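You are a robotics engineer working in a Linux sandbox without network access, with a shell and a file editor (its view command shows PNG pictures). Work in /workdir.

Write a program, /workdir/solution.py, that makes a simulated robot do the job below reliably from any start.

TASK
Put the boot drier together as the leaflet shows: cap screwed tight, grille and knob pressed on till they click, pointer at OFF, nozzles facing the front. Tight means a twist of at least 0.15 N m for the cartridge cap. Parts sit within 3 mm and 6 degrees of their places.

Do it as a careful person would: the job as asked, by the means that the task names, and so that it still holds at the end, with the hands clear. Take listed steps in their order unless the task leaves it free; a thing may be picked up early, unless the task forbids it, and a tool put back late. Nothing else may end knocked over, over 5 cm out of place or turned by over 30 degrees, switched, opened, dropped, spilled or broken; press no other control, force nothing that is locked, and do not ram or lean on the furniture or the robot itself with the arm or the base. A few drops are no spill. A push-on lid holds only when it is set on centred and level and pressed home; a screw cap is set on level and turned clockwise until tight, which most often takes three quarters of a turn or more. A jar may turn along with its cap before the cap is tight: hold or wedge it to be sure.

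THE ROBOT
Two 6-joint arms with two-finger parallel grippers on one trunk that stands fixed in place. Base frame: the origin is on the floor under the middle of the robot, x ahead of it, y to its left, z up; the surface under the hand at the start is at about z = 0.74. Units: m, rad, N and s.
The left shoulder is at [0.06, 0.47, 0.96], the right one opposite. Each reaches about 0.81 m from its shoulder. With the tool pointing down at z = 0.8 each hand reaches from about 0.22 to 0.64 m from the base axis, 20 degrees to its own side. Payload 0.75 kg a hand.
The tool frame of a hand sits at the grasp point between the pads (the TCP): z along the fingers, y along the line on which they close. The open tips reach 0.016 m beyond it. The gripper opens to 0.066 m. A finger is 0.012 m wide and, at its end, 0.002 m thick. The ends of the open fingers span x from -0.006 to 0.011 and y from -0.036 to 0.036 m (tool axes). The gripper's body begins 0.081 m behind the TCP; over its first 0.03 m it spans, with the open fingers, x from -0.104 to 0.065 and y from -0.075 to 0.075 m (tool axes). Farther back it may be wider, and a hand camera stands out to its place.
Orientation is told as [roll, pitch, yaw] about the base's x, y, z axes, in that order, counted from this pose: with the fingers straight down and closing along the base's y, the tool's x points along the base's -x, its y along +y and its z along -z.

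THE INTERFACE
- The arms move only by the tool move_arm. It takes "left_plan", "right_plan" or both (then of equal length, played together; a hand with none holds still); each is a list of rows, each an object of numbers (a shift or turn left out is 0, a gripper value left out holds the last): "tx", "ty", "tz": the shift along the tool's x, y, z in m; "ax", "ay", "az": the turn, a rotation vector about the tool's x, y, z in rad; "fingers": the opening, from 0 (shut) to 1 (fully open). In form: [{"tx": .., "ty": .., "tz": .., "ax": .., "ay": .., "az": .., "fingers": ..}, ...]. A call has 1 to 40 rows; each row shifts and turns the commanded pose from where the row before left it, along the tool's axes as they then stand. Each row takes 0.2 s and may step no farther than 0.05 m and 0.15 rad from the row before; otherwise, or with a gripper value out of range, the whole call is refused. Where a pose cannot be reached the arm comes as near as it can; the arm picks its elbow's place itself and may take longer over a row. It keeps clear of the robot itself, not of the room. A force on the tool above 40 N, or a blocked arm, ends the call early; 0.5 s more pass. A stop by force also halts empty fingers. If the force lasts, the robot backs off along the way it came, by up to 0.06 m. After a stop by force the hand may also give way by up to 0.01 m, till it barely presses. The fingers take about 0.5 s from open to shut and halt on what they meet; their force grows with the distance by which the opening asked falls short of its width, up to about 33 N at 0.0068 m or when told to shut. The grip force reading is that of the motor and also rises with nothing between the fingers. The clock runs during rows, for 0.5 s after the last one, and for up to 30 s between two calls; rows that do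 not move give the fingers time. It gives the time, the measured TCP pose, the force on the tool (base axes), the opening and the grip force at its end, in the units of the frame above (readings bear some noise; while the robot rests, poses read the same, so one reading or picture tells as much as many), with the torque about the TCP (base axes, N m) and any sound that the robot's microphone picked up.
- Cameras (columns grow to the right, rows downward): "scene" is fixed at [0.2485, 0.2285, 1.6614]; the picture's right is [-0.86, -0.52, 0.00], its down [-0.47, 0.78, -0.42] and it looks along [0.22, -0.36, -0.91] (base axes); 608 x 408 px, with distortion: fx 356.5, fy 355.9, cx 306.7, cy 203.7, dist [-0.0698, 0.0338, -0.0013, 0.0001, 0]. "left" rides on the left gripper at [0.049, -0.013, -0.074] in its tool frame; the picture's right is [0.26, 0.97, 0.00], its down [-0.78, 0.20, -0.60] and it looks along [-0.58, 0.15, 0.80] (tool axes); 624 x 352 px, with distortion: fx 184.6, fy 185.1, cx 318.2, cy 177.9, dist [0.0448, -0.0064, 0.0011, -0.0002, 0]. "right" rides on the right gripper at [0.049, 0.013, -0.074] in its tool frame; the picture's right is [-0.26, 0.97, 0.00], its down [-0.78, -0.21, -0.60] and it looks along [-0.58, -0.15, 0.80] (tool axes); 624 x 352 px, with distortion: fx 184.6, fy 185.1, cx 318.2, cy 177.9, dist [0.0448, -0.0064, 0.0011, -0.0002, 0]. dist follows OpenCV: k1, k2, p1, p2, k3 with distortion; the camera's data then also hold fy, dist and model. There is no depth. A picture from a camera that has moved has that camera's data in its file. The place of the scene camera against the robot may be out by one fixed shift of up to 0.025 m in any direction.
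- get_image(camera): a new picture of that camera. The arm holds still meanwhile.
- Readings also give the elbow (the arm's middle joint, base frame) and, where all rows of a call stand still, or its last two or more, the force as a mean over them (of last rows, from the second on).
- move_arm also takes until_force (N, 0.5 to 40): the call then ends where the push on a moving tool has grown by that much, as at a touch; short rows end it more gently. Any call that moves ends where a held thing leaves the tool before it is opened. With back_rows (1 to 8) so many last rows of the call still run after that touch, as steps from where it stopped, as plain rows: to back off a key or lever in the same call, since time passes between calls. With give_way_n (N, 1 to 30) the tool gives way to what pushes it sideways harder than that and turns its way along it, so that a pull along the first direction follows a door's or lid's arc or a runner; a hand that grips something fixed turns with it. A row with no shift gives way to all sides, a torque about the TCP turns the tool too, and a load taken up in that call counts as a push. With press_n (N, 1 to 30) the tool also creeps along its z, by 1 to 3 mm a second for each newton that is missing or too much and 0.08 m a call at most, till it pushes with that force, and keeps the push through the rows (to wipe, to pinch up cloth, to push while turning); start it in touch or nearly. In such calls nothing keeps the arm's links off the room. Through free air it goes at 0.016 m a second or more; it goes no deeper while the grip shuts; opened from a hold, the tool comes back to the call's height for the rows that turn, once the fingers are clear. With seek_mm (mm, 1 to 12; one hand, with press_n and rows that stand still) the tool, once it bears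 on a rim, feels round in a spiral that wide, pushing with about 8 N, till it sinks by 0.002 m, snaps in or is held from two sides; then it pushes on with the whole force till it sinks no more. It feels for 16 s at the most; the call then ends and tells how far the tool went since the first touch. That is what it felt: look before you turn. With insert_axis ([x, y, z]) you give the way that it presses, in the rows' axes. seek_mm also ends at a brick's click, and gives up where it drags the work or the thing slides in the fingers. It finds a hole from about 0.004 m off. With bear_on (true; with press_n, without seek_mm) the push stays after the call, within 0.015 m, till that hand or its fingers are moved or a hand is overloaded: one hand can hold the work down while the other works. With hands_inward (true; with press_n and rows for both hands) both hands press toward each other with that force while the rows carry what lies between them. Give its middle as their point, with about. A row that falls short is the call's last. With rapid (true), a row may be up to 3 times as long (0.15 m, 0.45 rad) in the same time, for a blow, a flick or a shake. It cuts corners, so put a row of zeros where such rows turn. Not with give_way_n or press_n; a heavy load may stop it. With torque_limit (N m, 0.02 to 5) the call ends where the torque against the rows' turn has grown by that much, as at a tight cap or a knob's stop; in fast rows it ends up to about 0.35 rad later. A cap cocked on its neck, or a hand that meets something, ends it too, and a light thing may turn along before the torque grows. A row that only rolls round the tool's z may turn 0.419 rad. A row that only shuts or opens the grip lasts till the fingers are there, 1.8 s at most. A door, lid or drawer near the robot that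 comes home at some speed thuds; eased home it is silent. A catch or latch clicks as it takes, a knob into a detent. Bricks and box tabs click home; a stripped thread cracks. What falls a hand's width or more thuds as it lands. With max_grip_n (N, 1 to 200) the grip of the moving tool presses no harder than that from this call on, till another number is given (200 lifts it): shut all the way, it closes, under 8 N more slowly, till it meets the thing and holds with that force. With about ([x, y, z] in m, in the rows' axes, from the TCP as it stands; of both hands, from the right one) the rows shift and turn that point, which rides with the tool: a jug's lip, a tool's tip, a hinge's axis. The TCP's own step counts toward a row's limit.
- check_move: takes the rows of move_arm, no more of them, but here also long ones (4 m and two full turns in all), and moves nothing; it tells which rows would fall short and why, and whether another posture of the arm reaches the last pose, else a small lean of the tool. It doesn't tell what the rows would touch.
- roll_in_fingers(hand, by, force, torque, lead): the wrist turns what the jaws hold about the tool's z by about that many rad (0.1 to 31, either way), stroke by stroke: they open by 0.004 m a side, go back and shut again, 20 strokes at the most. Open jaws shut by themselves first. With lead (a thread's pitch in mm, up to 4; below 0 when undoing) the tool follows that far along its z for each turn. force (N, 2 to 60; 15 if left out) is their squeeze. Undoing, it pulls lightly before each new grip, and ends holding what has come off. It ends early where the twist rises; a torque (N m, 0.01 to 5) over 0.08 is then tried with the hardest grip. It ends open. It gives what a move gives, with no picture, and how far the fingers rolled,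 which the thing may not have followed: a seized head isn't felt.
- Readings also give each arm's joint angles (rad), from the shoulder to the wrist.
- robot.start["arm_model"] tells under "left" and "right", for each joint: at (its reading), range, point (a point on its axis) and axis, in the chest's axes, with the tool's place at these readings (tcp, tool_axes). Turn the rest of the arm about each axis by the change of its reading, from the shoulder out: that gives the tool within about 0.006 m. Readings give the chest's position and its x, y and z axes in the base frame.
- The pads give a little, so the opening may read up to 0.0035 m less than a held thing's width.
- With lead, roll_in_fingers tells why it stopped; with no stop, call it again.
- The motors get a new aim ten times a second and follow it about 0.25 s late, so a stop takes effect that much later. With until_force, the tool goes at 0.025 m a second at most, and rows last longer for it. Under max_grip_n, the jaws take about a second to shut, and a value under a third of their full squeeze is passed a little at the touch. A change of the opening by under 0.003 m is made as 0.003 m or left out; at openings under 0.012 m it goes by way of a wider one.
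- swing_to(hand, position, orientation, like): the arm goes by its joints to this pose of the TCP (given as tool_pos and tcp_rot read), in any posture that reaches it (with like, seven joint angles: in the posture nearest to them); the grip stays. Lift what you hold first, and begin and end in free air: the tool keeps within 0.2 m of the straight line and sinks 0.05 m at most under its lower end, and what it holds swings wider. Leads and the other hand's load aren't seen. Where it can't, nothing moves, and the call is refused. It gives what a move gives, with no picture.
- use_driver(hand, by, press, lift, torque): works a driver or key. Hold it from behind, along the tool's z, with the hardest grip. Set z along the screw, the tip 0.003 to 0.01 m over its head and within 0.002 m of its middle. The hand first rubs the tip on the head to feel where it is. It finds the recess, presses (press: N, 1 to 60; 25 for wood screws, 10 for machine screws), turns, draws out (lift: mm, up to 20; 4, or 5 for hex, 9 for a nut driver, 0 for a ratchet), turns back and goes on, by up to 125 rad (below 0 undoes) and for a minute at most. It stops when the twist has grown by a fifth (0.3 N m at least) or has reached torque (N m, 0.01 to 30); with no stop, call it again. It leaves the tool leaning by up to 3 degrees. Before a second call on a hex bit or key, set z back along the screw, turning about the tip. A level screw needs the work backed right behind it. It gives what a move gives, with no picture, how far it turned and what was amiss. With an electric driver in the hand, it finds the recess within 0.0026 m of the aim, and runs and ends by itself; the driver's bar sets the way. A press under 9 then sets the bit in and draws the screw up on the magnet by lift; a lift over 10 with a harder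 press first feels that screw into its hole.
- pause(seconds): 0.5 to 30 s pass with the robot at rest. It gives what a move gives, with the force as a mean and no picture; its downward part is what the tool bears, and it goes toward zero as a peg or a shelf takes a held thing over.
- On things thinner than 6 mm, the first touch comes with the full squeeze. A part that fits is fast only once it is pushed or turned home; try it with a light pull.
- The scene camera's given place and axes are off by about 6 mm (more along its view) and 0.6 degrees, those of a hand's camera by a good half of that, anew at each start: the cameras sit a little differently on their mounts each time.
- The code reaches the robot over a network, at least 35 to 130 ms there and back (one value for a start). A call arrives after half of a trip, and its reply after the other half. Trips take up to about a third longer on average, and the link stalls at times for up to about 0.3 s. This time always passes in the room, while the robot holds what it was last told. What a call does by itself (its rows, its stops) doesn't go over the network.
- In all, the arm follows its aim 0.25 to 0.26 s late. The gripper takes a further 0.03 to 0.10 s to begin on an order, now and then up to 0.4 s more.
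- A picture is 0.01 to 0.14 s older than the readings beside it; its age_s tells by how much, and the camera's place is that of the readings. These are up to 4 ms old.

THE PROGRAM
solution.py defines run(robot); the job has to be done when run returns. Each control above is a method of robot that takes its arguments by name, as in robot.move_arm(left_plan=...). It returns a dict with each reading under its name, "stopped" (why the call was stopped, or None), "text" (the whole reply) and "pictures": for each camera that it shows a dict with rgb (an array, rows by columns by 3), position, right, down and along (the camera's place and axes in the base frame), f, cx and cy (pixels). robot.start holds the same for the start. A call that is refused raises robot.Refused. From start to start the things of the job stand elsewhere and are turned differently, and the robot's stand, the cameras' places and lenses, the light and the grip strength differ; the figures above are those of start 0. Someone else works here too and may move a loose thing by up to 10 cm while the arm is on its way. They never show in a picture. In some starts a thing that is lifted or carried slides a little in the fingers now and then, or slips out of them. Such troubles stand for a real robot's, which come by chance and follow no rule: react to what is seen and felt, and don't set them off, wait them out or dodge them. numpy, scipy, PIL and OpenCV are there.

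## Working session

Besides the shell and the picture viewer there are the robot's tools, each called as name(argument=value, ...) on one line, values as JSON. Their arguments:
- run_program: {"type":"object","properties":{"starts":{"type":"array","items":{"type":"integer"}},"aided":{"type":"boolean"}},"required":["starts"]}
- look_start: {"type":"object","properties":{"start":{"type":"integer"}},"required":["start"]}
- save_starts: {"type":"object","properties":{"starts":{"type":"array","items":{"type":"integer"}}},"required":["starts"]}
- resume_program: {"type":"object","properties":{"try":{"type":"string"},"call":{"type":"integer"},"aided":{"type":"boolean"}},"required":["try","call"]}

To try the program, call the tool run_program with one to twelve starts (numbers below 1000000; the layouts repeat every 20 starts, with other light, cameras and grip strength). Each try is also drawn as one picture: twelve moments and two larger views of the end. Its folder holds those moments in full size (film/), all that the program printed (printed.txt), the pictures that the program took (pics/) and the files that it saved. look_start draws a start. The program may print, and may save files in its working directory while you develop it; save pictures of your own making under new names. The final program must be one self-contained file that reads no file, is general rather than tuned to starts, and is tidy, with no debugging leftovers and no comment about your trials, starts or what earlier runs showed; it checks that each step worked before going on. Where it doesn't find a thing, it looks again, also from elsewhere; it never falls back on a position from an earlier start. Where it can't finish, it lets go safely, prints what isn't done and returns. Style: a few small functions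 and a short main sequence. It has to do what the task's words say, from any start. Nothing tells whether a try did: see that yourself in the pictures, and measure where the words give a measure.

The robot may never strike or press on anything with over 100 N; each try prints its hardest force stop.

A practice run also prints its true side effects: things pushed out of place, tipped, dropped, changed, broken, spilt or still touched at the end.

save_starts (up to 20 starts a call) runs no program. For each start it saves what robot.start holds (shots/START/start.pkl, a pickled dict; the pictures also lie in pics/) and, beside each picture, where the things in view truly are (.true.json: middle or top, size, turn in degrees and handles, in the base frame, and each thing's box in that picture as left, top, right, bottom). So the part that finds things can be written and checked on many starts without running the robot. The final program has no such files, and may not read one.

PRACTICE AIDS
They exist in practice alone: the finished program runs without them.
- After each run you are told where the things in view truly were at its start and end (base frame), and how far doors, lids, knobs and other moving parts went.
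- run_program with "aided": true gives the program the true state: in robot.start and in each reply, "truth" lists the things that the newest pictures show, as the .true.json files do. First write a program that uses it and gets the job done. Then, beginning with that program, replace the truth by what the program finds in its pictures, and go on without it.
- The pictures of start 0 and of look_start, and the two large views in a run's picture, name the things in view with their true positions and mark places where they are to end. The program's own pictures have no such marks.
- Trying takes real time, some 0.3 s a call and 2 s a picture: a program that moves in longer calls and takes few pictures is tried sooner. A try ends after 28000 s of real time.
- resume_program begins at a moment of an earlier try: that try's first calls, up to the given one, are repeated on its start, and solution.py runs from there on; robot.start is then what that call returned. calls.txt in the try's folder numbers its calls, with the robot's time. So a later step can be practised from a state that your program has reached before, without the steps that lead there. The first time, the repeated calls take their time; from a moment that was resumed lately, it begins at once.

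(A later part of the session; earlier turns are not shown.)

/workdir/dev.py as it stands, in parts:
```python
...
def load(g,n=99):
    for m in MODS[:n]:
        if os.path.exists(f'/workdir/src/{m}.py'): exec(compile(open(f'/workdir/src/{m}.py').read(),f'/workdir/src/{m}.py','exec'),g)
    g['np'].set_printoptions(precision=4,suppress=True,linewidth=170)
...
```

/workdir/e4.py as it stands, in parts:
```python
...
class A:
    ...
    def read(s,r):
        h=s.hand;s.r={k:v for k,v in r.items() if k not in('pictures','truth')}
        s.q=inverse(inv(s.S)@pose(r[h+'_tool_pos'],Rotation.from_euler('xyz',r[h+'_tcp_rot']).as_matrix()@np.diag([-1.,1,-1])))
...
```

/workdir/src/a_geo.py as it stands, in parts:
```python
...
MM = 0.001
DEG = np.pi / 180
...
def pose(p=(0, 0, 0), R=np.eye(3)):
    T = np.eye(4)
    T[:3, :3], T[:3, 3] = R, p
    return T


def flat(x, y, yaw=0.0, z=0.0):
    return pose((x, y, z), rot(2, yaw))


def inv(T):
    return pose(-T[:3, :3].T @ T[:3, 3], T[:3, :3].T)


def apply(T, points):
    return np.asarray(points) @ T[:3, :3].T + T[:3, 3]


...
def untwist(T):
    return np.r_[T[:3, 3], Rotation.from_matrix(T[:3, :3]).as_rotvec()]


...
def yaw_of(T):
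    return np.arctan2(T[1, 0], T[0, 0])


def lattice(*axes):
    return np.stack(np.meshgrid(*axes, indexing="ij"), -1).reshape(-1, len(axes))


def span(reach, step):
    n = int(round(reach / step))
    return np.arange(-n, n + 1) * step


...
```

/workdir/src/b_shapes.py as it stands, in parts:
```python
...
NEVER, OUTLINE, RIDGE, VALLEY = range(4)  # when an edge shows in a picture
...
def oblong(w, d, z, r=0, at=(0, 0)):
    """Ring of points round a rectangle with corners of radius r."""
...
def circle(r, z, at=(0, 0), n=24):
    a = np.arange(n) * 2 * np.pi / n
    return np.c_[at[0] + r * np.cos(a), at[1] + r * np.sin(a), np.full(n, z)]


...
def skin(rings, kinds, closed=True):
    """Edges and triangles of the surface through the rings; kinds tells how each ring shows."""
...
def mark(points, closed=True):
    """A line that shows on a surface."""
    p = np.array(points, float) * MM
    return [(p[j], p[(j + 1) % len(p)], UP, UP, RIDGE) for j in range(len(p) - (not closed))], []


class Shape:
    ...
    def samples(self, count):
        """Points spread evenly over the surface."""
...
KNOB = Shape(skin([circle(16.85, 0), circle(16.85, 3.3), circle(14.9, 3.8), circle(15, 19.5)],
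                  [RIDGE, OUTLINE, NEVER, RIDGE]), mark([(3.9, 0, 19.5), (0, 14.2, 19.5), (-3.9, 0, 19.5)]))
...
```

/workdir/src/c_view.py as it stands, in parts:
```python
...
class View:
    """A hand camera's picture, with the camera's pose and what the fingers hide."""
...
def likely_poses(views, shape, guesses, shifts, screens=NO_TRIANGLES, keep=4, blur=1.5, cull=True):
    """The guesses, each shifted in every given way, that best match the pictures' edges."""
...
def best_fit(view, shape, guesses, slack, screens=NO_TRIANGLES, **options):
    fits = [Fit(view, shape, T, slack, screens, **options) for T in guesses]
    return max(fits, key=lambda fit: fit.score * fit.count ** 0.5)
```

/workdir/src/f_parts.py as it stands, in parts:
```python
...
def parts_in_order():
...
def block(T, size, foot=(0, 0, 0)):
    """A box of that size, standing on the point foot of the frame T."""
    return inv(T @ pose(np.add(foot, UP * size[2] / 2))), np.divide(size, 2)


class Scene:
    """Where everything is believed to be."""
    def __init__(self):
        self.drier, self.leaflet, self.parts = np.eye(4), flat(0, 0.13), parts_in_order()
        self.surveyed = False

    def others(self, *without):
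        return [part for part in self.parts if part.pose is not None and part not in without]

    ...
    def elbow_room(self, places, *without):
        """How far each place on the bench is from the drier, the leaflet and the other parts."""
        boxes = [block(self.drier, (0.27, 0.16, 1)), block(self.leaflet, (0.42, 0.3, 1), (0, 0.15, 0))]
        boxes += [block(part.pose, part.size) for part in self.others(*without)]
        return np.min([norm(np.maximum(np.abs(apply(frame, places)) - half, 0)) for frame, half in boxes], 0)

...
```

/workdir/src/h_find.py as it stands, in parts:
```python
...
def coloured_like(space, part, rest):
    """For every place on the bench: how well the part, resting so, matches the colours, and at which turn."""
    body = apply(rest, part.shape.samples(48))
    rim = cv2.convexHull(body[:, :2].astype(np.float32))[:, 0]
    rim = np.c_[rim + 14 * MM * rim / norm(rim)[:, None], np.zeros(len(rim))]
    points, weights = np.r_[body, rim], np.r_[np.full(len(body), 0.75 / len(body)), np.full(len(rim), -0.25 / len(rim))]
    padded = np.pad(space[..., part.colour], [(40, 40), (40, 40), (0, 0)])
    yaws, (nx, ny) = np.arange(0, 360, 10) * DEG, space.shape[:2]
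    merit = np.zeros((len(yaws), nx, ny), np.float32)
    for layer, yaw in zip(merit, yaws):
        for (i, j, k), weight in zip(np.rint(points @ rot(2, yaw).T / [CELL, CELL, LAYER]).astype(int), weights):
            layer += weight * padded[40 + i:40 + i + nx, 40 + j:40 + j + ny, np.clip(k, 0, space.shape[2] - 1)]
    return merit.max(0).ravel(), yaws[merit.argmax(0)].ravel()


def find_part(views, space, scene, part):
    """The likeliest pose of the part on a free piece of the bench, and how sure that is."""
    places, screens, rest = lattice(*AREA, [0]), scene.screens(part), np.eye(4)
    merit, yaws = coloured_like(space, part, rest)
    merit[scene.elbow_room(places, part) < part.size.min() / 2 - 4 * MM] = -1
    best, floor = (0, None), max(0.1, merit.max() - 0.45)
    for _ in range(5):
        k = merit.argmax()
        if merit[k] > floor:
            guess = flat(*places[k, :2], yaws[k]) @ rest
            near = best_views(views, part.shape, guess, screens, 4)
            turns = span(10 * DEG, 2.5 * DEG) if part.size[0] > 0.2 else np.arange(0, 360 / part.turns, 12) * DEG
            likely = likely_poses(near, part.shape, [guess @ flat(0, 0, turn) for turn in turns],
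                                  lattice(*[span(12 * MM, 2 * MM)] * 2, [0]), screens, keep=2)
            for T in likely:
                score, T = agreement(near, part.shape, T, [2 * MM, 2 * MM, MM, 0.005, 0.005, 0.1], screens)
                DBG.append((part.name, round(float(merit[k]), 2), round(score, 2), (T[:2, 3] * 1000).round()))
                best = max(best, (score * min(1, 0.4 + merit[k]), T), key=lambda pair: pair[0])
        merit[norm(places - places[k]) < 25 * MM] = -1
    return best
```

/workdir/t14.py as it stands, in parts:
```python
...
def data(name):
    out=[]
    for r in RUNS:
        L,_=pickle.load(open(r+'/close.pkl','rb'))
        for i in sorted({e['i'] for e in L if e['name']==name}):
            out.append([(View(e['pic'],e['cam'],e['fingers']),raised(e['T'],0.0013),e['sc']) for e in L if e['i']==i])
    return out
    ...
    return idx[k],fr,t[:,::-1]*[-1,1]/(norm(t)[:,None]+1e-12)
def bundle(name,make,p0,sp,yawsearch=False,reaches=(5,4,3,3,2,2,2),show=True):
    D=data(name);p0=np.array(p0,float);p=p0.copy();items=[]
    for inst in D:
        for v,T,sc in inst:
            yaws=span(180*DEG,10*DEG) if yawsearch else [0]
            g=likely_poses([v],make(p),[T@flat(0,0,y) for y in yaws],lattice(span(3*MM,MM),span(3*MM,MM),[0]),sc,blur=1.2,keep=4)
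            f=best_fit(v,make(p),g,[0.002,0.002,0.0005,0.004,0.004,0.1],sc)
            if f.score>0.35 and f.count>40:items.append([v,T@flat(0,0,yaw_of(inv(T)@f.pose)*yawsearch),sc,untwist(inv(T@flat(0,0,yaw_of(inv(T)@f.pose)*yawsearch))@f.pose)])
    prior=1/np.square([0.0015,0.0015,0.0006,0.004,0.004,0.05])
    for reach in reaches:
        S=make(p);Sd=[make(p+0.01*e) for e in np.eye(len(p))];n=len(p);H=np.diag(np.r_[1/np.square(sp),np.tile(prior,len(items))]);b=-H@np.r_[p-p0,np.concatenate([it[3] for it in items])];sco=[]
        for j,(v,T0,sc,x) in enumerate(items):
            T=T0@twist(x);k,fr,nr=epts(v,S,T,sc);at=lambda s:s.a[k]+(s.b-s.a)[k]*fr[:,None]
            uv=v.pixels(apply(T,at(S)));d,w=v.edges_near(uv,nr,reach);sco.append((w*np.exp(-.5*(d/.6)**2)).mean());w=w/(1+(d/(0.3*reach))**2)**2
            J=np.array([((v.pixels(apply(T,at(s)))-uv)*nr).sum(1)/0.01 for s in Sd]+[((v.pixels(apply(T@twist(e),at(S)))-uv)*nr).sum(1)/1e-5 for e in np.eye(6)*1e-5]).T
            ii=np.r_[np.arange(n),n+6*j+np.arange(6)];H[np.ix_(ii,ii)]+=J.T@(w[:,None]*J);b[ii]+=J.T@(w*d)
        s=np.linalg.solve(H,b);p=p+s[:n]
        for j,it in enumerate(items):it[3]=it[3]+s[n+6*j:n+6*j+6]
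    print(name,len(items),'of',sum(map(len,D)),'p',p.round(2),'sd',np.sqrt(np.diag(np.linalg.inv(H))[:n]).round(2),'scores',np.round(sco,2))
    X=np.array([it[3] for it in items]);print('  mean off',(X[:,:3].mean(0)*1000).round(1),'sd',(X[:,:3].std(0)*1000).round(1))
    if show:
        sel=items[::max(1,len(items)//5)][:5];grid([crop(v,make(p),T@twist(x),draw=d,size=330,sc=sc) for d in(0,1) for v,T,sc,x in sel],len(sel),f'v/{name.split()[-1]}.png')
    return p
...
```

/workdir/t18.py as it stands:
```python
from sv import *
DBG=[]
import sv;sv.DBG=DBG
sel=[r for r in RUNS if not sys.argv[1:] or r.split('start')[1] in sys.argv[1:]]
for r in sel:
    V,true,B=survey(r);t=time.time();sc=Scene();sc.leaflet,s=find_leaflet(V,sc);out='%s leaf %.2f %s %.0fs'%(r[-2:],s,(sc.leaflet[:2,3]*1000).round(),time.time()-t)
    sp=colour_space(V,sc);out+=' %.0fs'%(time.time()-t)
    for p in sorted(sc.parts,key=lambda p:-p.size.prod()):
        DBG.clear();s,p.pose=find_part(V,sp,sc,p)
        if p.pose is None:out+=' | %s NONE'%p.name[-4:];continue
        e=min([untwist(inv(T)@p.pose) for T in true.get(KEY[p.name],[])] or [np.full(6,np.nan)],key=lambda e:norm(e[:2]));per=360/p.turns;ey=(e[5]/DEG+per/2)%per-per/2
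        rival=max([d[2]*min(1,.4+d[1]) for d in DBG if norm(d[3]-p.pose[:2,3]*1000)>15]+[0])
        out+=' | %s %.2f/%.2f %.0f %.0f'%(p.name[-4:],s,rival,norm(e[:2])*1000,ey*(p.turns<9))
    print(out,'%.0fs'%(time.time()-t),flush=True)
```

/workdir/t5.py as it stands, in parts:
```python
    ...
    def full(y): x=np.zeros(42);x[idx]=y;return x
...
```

View /workdir/v/a.png

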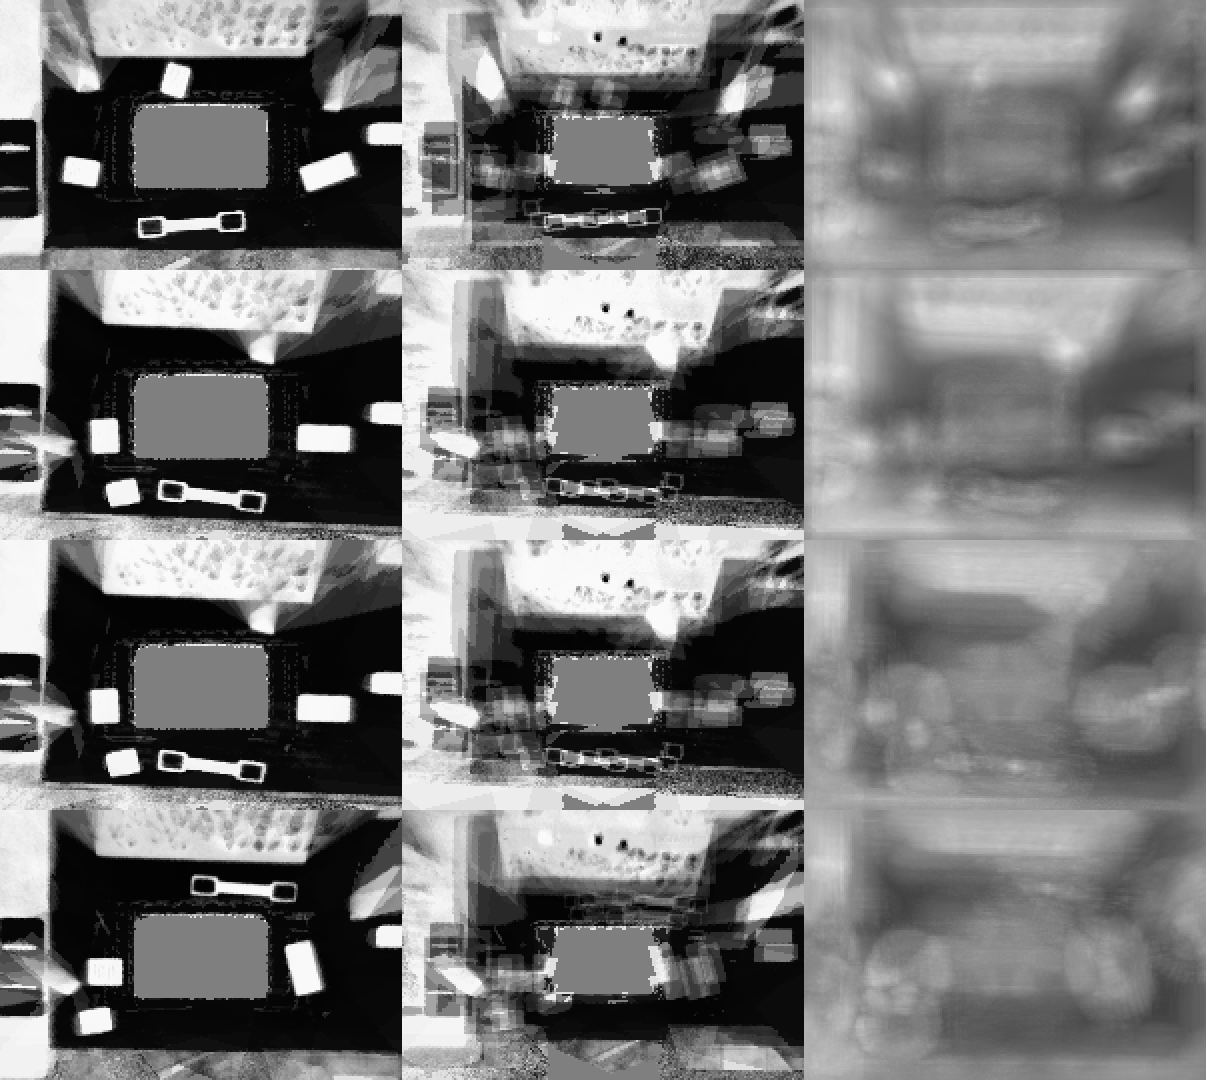

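```bash
cd /workdir && python3 - <<'EOF'
s=open('src/h_find.py').read()
a=s.index('    body = apply(rest, part.shape.samples(48))');b=s.index('    merit = np.zeros((len(yaws)')
s=s[:a]+'''    body, ways = apply(rest, part.shape.samples(48)), circle(1, 0, n=16)
    half = np.abs(body).max(0) + 12 * MM
    rim = np.clip(ways * half * 1.25, -half, half)
    points, weights = np.r_[body, rim], np.r_[np.full(len(body), 0.6 / len(body)), np.full(len(rim), -0.4 / len(rim))]
    padded = np.pad(space[..., part.colour], [(40, 40), (40, 40), (0, 0)])
    yaws, (nx, ny) = np.arange(0, 2 * np.pi / min(part.turns, 2), 6 * MM / half[:2].max()), space.shape[:2]
'''+s[b:]
s=s.replace("span(10 * DEG, 2.5 * DEG)","span(4 * DEG, 2 * DEG)")
s=s.replace('''    best, floor = (0, None), max(0.1, merit.max() - 0.45)
    for _ in range(5):
        k = merit.argmax()
        if merit[k] > floor:''','''    best = 0, None
    for _ in range(8):
        k = merit.argmax()
        if 0.4 + merit[k] > max(0.5, best[0] + 0.35):''')
open('src/h_find.py','w').write(s)
s=open('src/f_parts.py').read()
s=s.replace('''        self.drier, self.leaflet, self.parts = np.eye(4), flat(0, 0.13), parts_in_order()
''','''        self.drier, self.leaflet, self.stand = np.eye(4), flat(0, 0.13), flat(0, -0.2)
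        self.parts = parts_in_order()
''')
s=s.replace('''block(self.leaflet, (0.42, 0.3, 1), (0, 0.15, 0))]
        boxes += [block(part.pose, part.size) for part in self.others(*without)]
        return''','''block(self.leaflet, (0.42, 0.3, 1), (0, 0.15, 0)),
                 block(self.stand, (3, 1, 1), (0, -0.5, 0))]
        boxes += [block(part.pose, part.size) for part in self.others(*without)]
        return''')
open('src/f_parts.py','w').write(s)
s=open('t18.py').read()
s=s.replace("sc=Scene();","sc=Scene();sc.stand=inv(B)@flat(0.165,0,-90*DEG);")
open('t18.py','w').write(s)
EOF
(python3 t18.py 20 21 32 23 30 40 41 > o1.txt 2>&1 & python3 t18.py 42 43 44 45 46 47 48 49 > o2.txt 2>&1; wait); cat o1.txt o2.txt | sed 's/leaf [^|]*//'
```

```text
20 | duct 0.67/0.00 3 -1 | duct 0.60/0.30 2 -0 | zzle 0.65/0.64 2 0 | zzle 0.64/0.00 2 1 | race 0.63/0.25 2 1 | cher 0.59/0.24 1 -2 | ille 0.90/0.00 1 0 | cap 0.87/0.00 1 0 | lter 0.71/0.58 2 1 | idge 0.70/0.00 2 -0 | knob 0.80/0.00 2 -7 25s
21 | duct 0.71/0.62 1 0 | duct 0.62/0.00 2 1 | zzle 0.77/0.66 2 1 | zzle 0.66/0.00 1 -1 | race 0.64/0.00 3 -1 | cher 0.69/0.00 1 -0 | ille 0.87/0.00 1 -0 | cap 0.87/0.00 2 0 | lter 0.64/0.57 3 -0 | idge 0.64/0.36 nan nan | knob 0.80/0.00 1 -10 19s
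32 | duct 0.69/0.00 2 -0 | duct 0.72/0.00 2 1 | zzle 0.71/0.00 1 0 | zzle 0.71/0.00 1 -1 | race 0.73/0.00 0 -0 | cher 0.65/0.00 2 0 | ille 0.95/0.00 1 0 | cap 0.86/0.00 1 -0 | lter 0.79/0.54 1 -0 | idge 0.84/0.00 1 -0 | knob 0.81/0.00 2 -6 16s
23 | duct 0.65/0.00 1 -1 | duct 0.68/0.27 2 1 | zzle 0.78/0.00 3 1 | zzle 0.64/0.00 0 0 | race 0.74/0.00 1 0 | cher 0.64/0.26 3 -0 | ille 0.93/0.00 0 -0 | cap 0.84/0.00 1 -0 | lter 0.78/0.59 1 0 | idge 0.72/0.00 2 0 | knob 0.80/0.00 2 -8 19s
30 | duct 0.68/0.00 2 -1 | duct 0.72/0.00 1 -0 | zzle 0.86/0.00 3 -0 | zzle 0.73/0.00 1 -1 | race 0.73/0.00 1 -0 | cher 0.71/0.00 1 0 | ille 0.90/0.00 2 -1 | cap 0.89/0.00 2 -0 | lter 0.86/0.00 1 -0 | idge 0.81/0.00 1 0 | knob 0.78/0.00 1 -6 14s
40 | duct 0.63/0.00 3 -2 | duct 0.71/0.20 2 0 | zzle 0.74/0.58 2 -0 | zzle 0.58/0.00 1 0 | race 0.68/0.20 1 0 | cher 0.55/0.29 1 -2 | ille 0.92/0.00 2 0 | cap 0.88/0.00 1 0 | lter 0.82/0.00 2 1 | idge 0.77/0.00 2 -0 | knob 0.77/0.00 2 3 15s
41 | duct 0.67/0.62 1 0 | duct 0.62/0.00 2 1 | zzle 0.79/0.61 2 0 | zzle 0.61/0.00 1 2 | race 0.70/0.00 1 -0 | cher 0.64/0.00 1 -0 | ille 0.88/0.00 1 -0 | cap 0.86/0.00 2 0 | lter 0.63/0.52 3 -0 | idge 0.62/0.38 nan nan | knob 0.79/0.00 0 -2 20s
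42 | duct 0.70/0.60 1 0 | duct 0.60/0.29 2 0 | zzle 0.71/0.63 1 -0 | zzle 0.63/0.00 1 0 | race 0.77/0.00 1 0 | cher 0.53/0.35 1 2 | ille 0.90/0.00 0 -0 | cap 0.87/0.00 0 -0 | lter 0.70/0.00 0 0 | idge 0.79/0.00 1 -0 | knob 0.80/0.00 1 3 26s
43 | duct 0.71/0.00 1 0 | duct 0.71/0.00 2 1 | zzle 0.78/0.00 3 0 | zzle 0.72/0.00 1 0 | race 0.77/0.00 1 0 | cher 0.66/0.27 4 -0 | ille 0.94/0.00 0 -0 | cap 0.89/0.00 1 0 | lter 0.83/0.62 1 0 | idge 0.83/0.00 1 0 | knob 0.82/0.00 2 -0 16s
44 | duct 0.71/0.00 1 0 | duct 0.73/0.26 1 -1 | zzle 0.79/0.00 1 0 | zzle 0.83/0.00 1 0 | race 0.74/0.00 0 -0 | cher 0.66/0.00 1 -0 | ille 0.93/0.00 0 0 | cap 0.89/0.00 0 -0 | lter 0.79/0.00 1 0 | idge 0.83/0.00 0 -0 | knob 0.83/0.00 1 -3 16s
45 | duct 0.69/0.66 0 -0 | duct 0.66/0.24 2 1 | zzle 0.73/0.67 1 -0 | zzle 0.67/0.00 0 -1 | race 0.77/0.00 1 -0 | cher 0.59/0.27 2 3 | ille 0.91/0.00 0 0 | cap 0.88/0.00 1 -0 | lter 0.79/0.60 1 0 | idge 0.80/0.00 1 0 | knob 0.81/0.00 0 -3 12s
46 | duct 0.64/0.21 1 -0 | duct 0.73/0.21 3 -1 | zzle 0.83/0.00 3 -1 | zzle 0.77/0.00 1 0 | race 0.70/0.27 1 -0 | cher 0.57/0.25 0 1 | ille 0.92/0.00 2 -1 | cap 0.87/0.00 3 -0 | lter 0.67/0.53 2 -2 | idge 0.78/0.00 1 0 | knob 0.83/0.00 1 -4 16s
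47 | duct 0.70/0.00 2 -1 | duct 0.66/0.00 3 -1 | zzle 0.74/0.68 1 -1 | zzle 0.68/0.00 2 -1 | race 0.76/0.00 1 -0 | cher 0.54/0.32 1 -2 | ille 0.94/0.00 1 -1 | cap 0.89/0.00 2 0 | lter 0.80/0.00 1 -1 | idge 0.86/0.00 2 -0 | knob 0.82/0.00 2 -4 16s
48 | duct 0.59/0.57 1 -0 | duct 0.57/0.27 1 0 | zzle 0.75/0.00 1 -0 | zzle 0.62/0.00 1 -0 | race 0.53/0.36 5 1 | cher 0.55/0.32 5 -0 | ille 0.88/0.00 0 0 | cap 0.87/0.00 1 0 | lter 0.60/0.50 1 -2 | idge 0.78/0.00 1 -0 | knob 0.76/0.00 1 -7 23s
49 | duct 0.67/0.00 1 0 | duct 0.71/0.24 1 -2 | zzle 0.69/0.67 1 -0 | zzle 0.67/0.00 1 0 | race 0.77/0.00 0 -0 | cher 0.58/0.28 0 1 | ille 0.91/0.00 1 -1 | cap 0.87/0.00 1 0 | lter 0.74/0.61 1 -0 | idge 0.77/0.00 2 -0 | knob 0.82/0.00 0 -2 10s
```

```bash
cd /workdir && cat > t20.py <<'EOF'
from t14 import *
for inst in data('knob'):
    o=[]
    for v,T,sc in inst:
        g=likely_poses([v],KNOB,[T@flat(0,0,y) for y in span(20*DEG,5*DEG)],lattice(span(3*MM,MM),span(3*MM,MM),[0]),sc,blur=1.2,keep=4)
        f=best_fit(v,KNOB,g,[0.004,0.004,0.001,0.004,0.004,0.2],sc);o.append('%.1f(%.2f)'%(yaw_of(inv(T)@f.pose)/DEG,f.score))
    print(o)
L=[e for e in pickle.load(open('runs/011_start32/log.pkl','rb')) if e['name']=='knob']
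for e in L:
    v=View(e['pic'],e['cam'],e['fingers']);T=e['T']
    if e['tag']=='after':T=flat(.097,-.0433,0,.062)
    g=likely_poses([v],KNOB,[T@flat(0,0,y) for y in span(10*DEG,5*DEG)],lattice(span(3*MM,MM),span(3*MM,MM),span(4*MM,2*MM)),blur=1.2,keep=4)
    f=best_fit(v,KNOB,g,[0.004,0.004,0.004,0.03,0.03,0.2]);print(e['tag'],'%.2f'%f.score,(f.pose[:3,3]*1000).round(1),(untwist(f.pose)[3:]/DEG).round(1))
EOF
python3 t20.py; sed -i 's/^        rival=/        if p.name=="filter":print(DBG)\n        rival=/' t18.py; python3 t18.py 48 | cut -c1-500;  sed -i '/print(DBG)/d' t18.py
```

```text
['8.8(0.73)', '5.9(0.84)', '1.3(0.79)', '-11.6(0.75)', '3.2(0.81)', '-0.7(0.81)']
['2.0(0.86)', '2.2(0.86)', '5.3(0.85)', '-9.9(0.82)', '3.9(0.81)', '-4.3(0.79)']
knob 0.85 [ 219.  -138.5    2.3] [  0.   -0.4 -64.9]
far 0.86 [ 219.1 -138.6    0.2] [ -1.   -2.2 -68.1]
near 0.85 [ 218.8 -138.4    1.4] [  0.1  -0.3 -63.4]
held 0.83 [ 95.3 -41.3  89.3] [ 1.3 -4.5 -2.5]
held 0.82 [ 97.1 -41.7  71. ] [-1.  -0.2 -2.1]
after 0.84 [ 98.9 -42.6  63.7] [-0.  -0.5  1.1]
[('filter', 0.77, np.float64(0.6), array([-239., -155.])), ('filter', 0.77, np.float64(0.58), array([-239., -157.])), ('filter', 0.72, np.float64(0.5), array([364.,  29.])), ('filter', 0.72, np.float64(0.49), array([368.,  30.])), ('filter', 0.59, np.float64(0.3), array([-338.,   86.])), ('filter', 0.59, np.float64(0.33), array([-347.,   80.]))]
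48 leaf 0.44 [ 98. 197.] 4s 5s | duct 0.59/0.57 1 -0 | duct 0.57/0.27 1 0 | zzle 0.75/0.00 1 -0 | zzle 0.62/0.00 1 -0 | race 0.53/0.36 5 1 | cher 0.55/0.32 5 -0 | ille 0.88/0.00 0 0 | cap 0.87/0.00 1 0 | lter 0.60/0.50 1 -2 | idge 0.78/0.00 1 -0 | knob 0.76/0.00 1 -7 13s
```

```bash
cd /workdir && sed -i 's/def bundle(name,make,p0,sp,yawsearch=False,/def bundle(name,make,p0,sp,yawsearch=False,ys=0.05,/; s/0.004,0.004,0.05\])$/0.004,0.004,ys])/' t14.py && cat > t21.py <<'EOF'
from t14 import *
def knob(p):
    return Shape(skin([circle(p[0],0,n=36),circle(p[0],3.3,n=36),circle(p[2],3.8,n=36),circle(p[3],p[4],n=36)],[RIDGE,OUTLINE,NEVER,RIDGE]),
      mark([(p[5]+p[11],p[6],p[1]),(p[12],p[7],p[1]),(-p[5]+p[11],p[6],p[1])]),skin([oblong(p[8],p[9],3.5,at=(0,p[10])),oblong(p[8],p[9],p[13],at=(0,p[10]))],[NEVER,RIDGE]))
p=bundle('knob',knob,[16.85,20,14.9,15,19.3,3.9,0,14,2,2,15.8,0,0,19.5],[1]*14,ys=0.01,reaches=(3,3,3,2,2,2,2,2))
for S in (knob(p),Shape(skin([circle(p[0],0,n=36),circle(p[0],3.3,n=36),circle(p[2],3.8,n=36),circle(p[3],p[4],n=36)],[RIDGE,OUTLINE,NEVER,RIDGE]),mark([(p[5],p[6],p[1]),(0,p[7],p[1]),(-p[5],p[6],p[1])]))):
  for inst in data('knob'):
    o=[]
    for v,T,sc in inst:
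        g=likely_poses([v],S,[T@flat(0,0,y) for y in span(20*DEG,5*DEG)],lattice(span(3*MM,MM),span(3*MM,MM),[0]),sc,blur=1.2,keep=4)
        f=best_fit(v,S,g,[0.004,0.004,0.001,0.004,0.004,0.2],sc);o.append('%.1f(%.2f)'%(yaw_of(inv(T)@f.pose)/DEG,f.score))
    print(o)
EOF
python3 t21.py
```

```text
knob 12 of 12 p [16.86 21.06 14.64 14.98 19.13  3.86 -0.35 14.84  2.23  1.61 15.51 -0.02 -0.1  19.56] sd [0.07 0.19 0.22 0.05 0.16 0.14 0.14 0.53 0.19 0.25 0.14 0.15 0.17 0.29] scores [0.79 0.85 0.87 0.8  0.81 0.8  0.86 0.84 0.9  0.85 0.81 0.79]
  mean off [-1.6  0.5  0.1] sd [0.5 1.3 0.2]
['1.3(0.83)', '0.8(0.85)', '0.7(0.87)', '0.2(0.81)', '0.8(0.83)', '-0.1(0.82)']
['0.1(0.87)', '-0.8(0.86)', '-0.4(0.91)', '-0.4(0.86)', '1.0(0.82)', '-0.5(0.78)']
['1.8(0.82)', '1.0(0.89)', '0.6(0.86)', '0.1(0.86)', '1.6(0.82)', '0.2(0.82)']
['-0.8(0.87)', '-1.5(0.86)', '-0.8(0.94)', '-2.1(0.89)', '1.2(0.82)', '0.2(0.80)']
```

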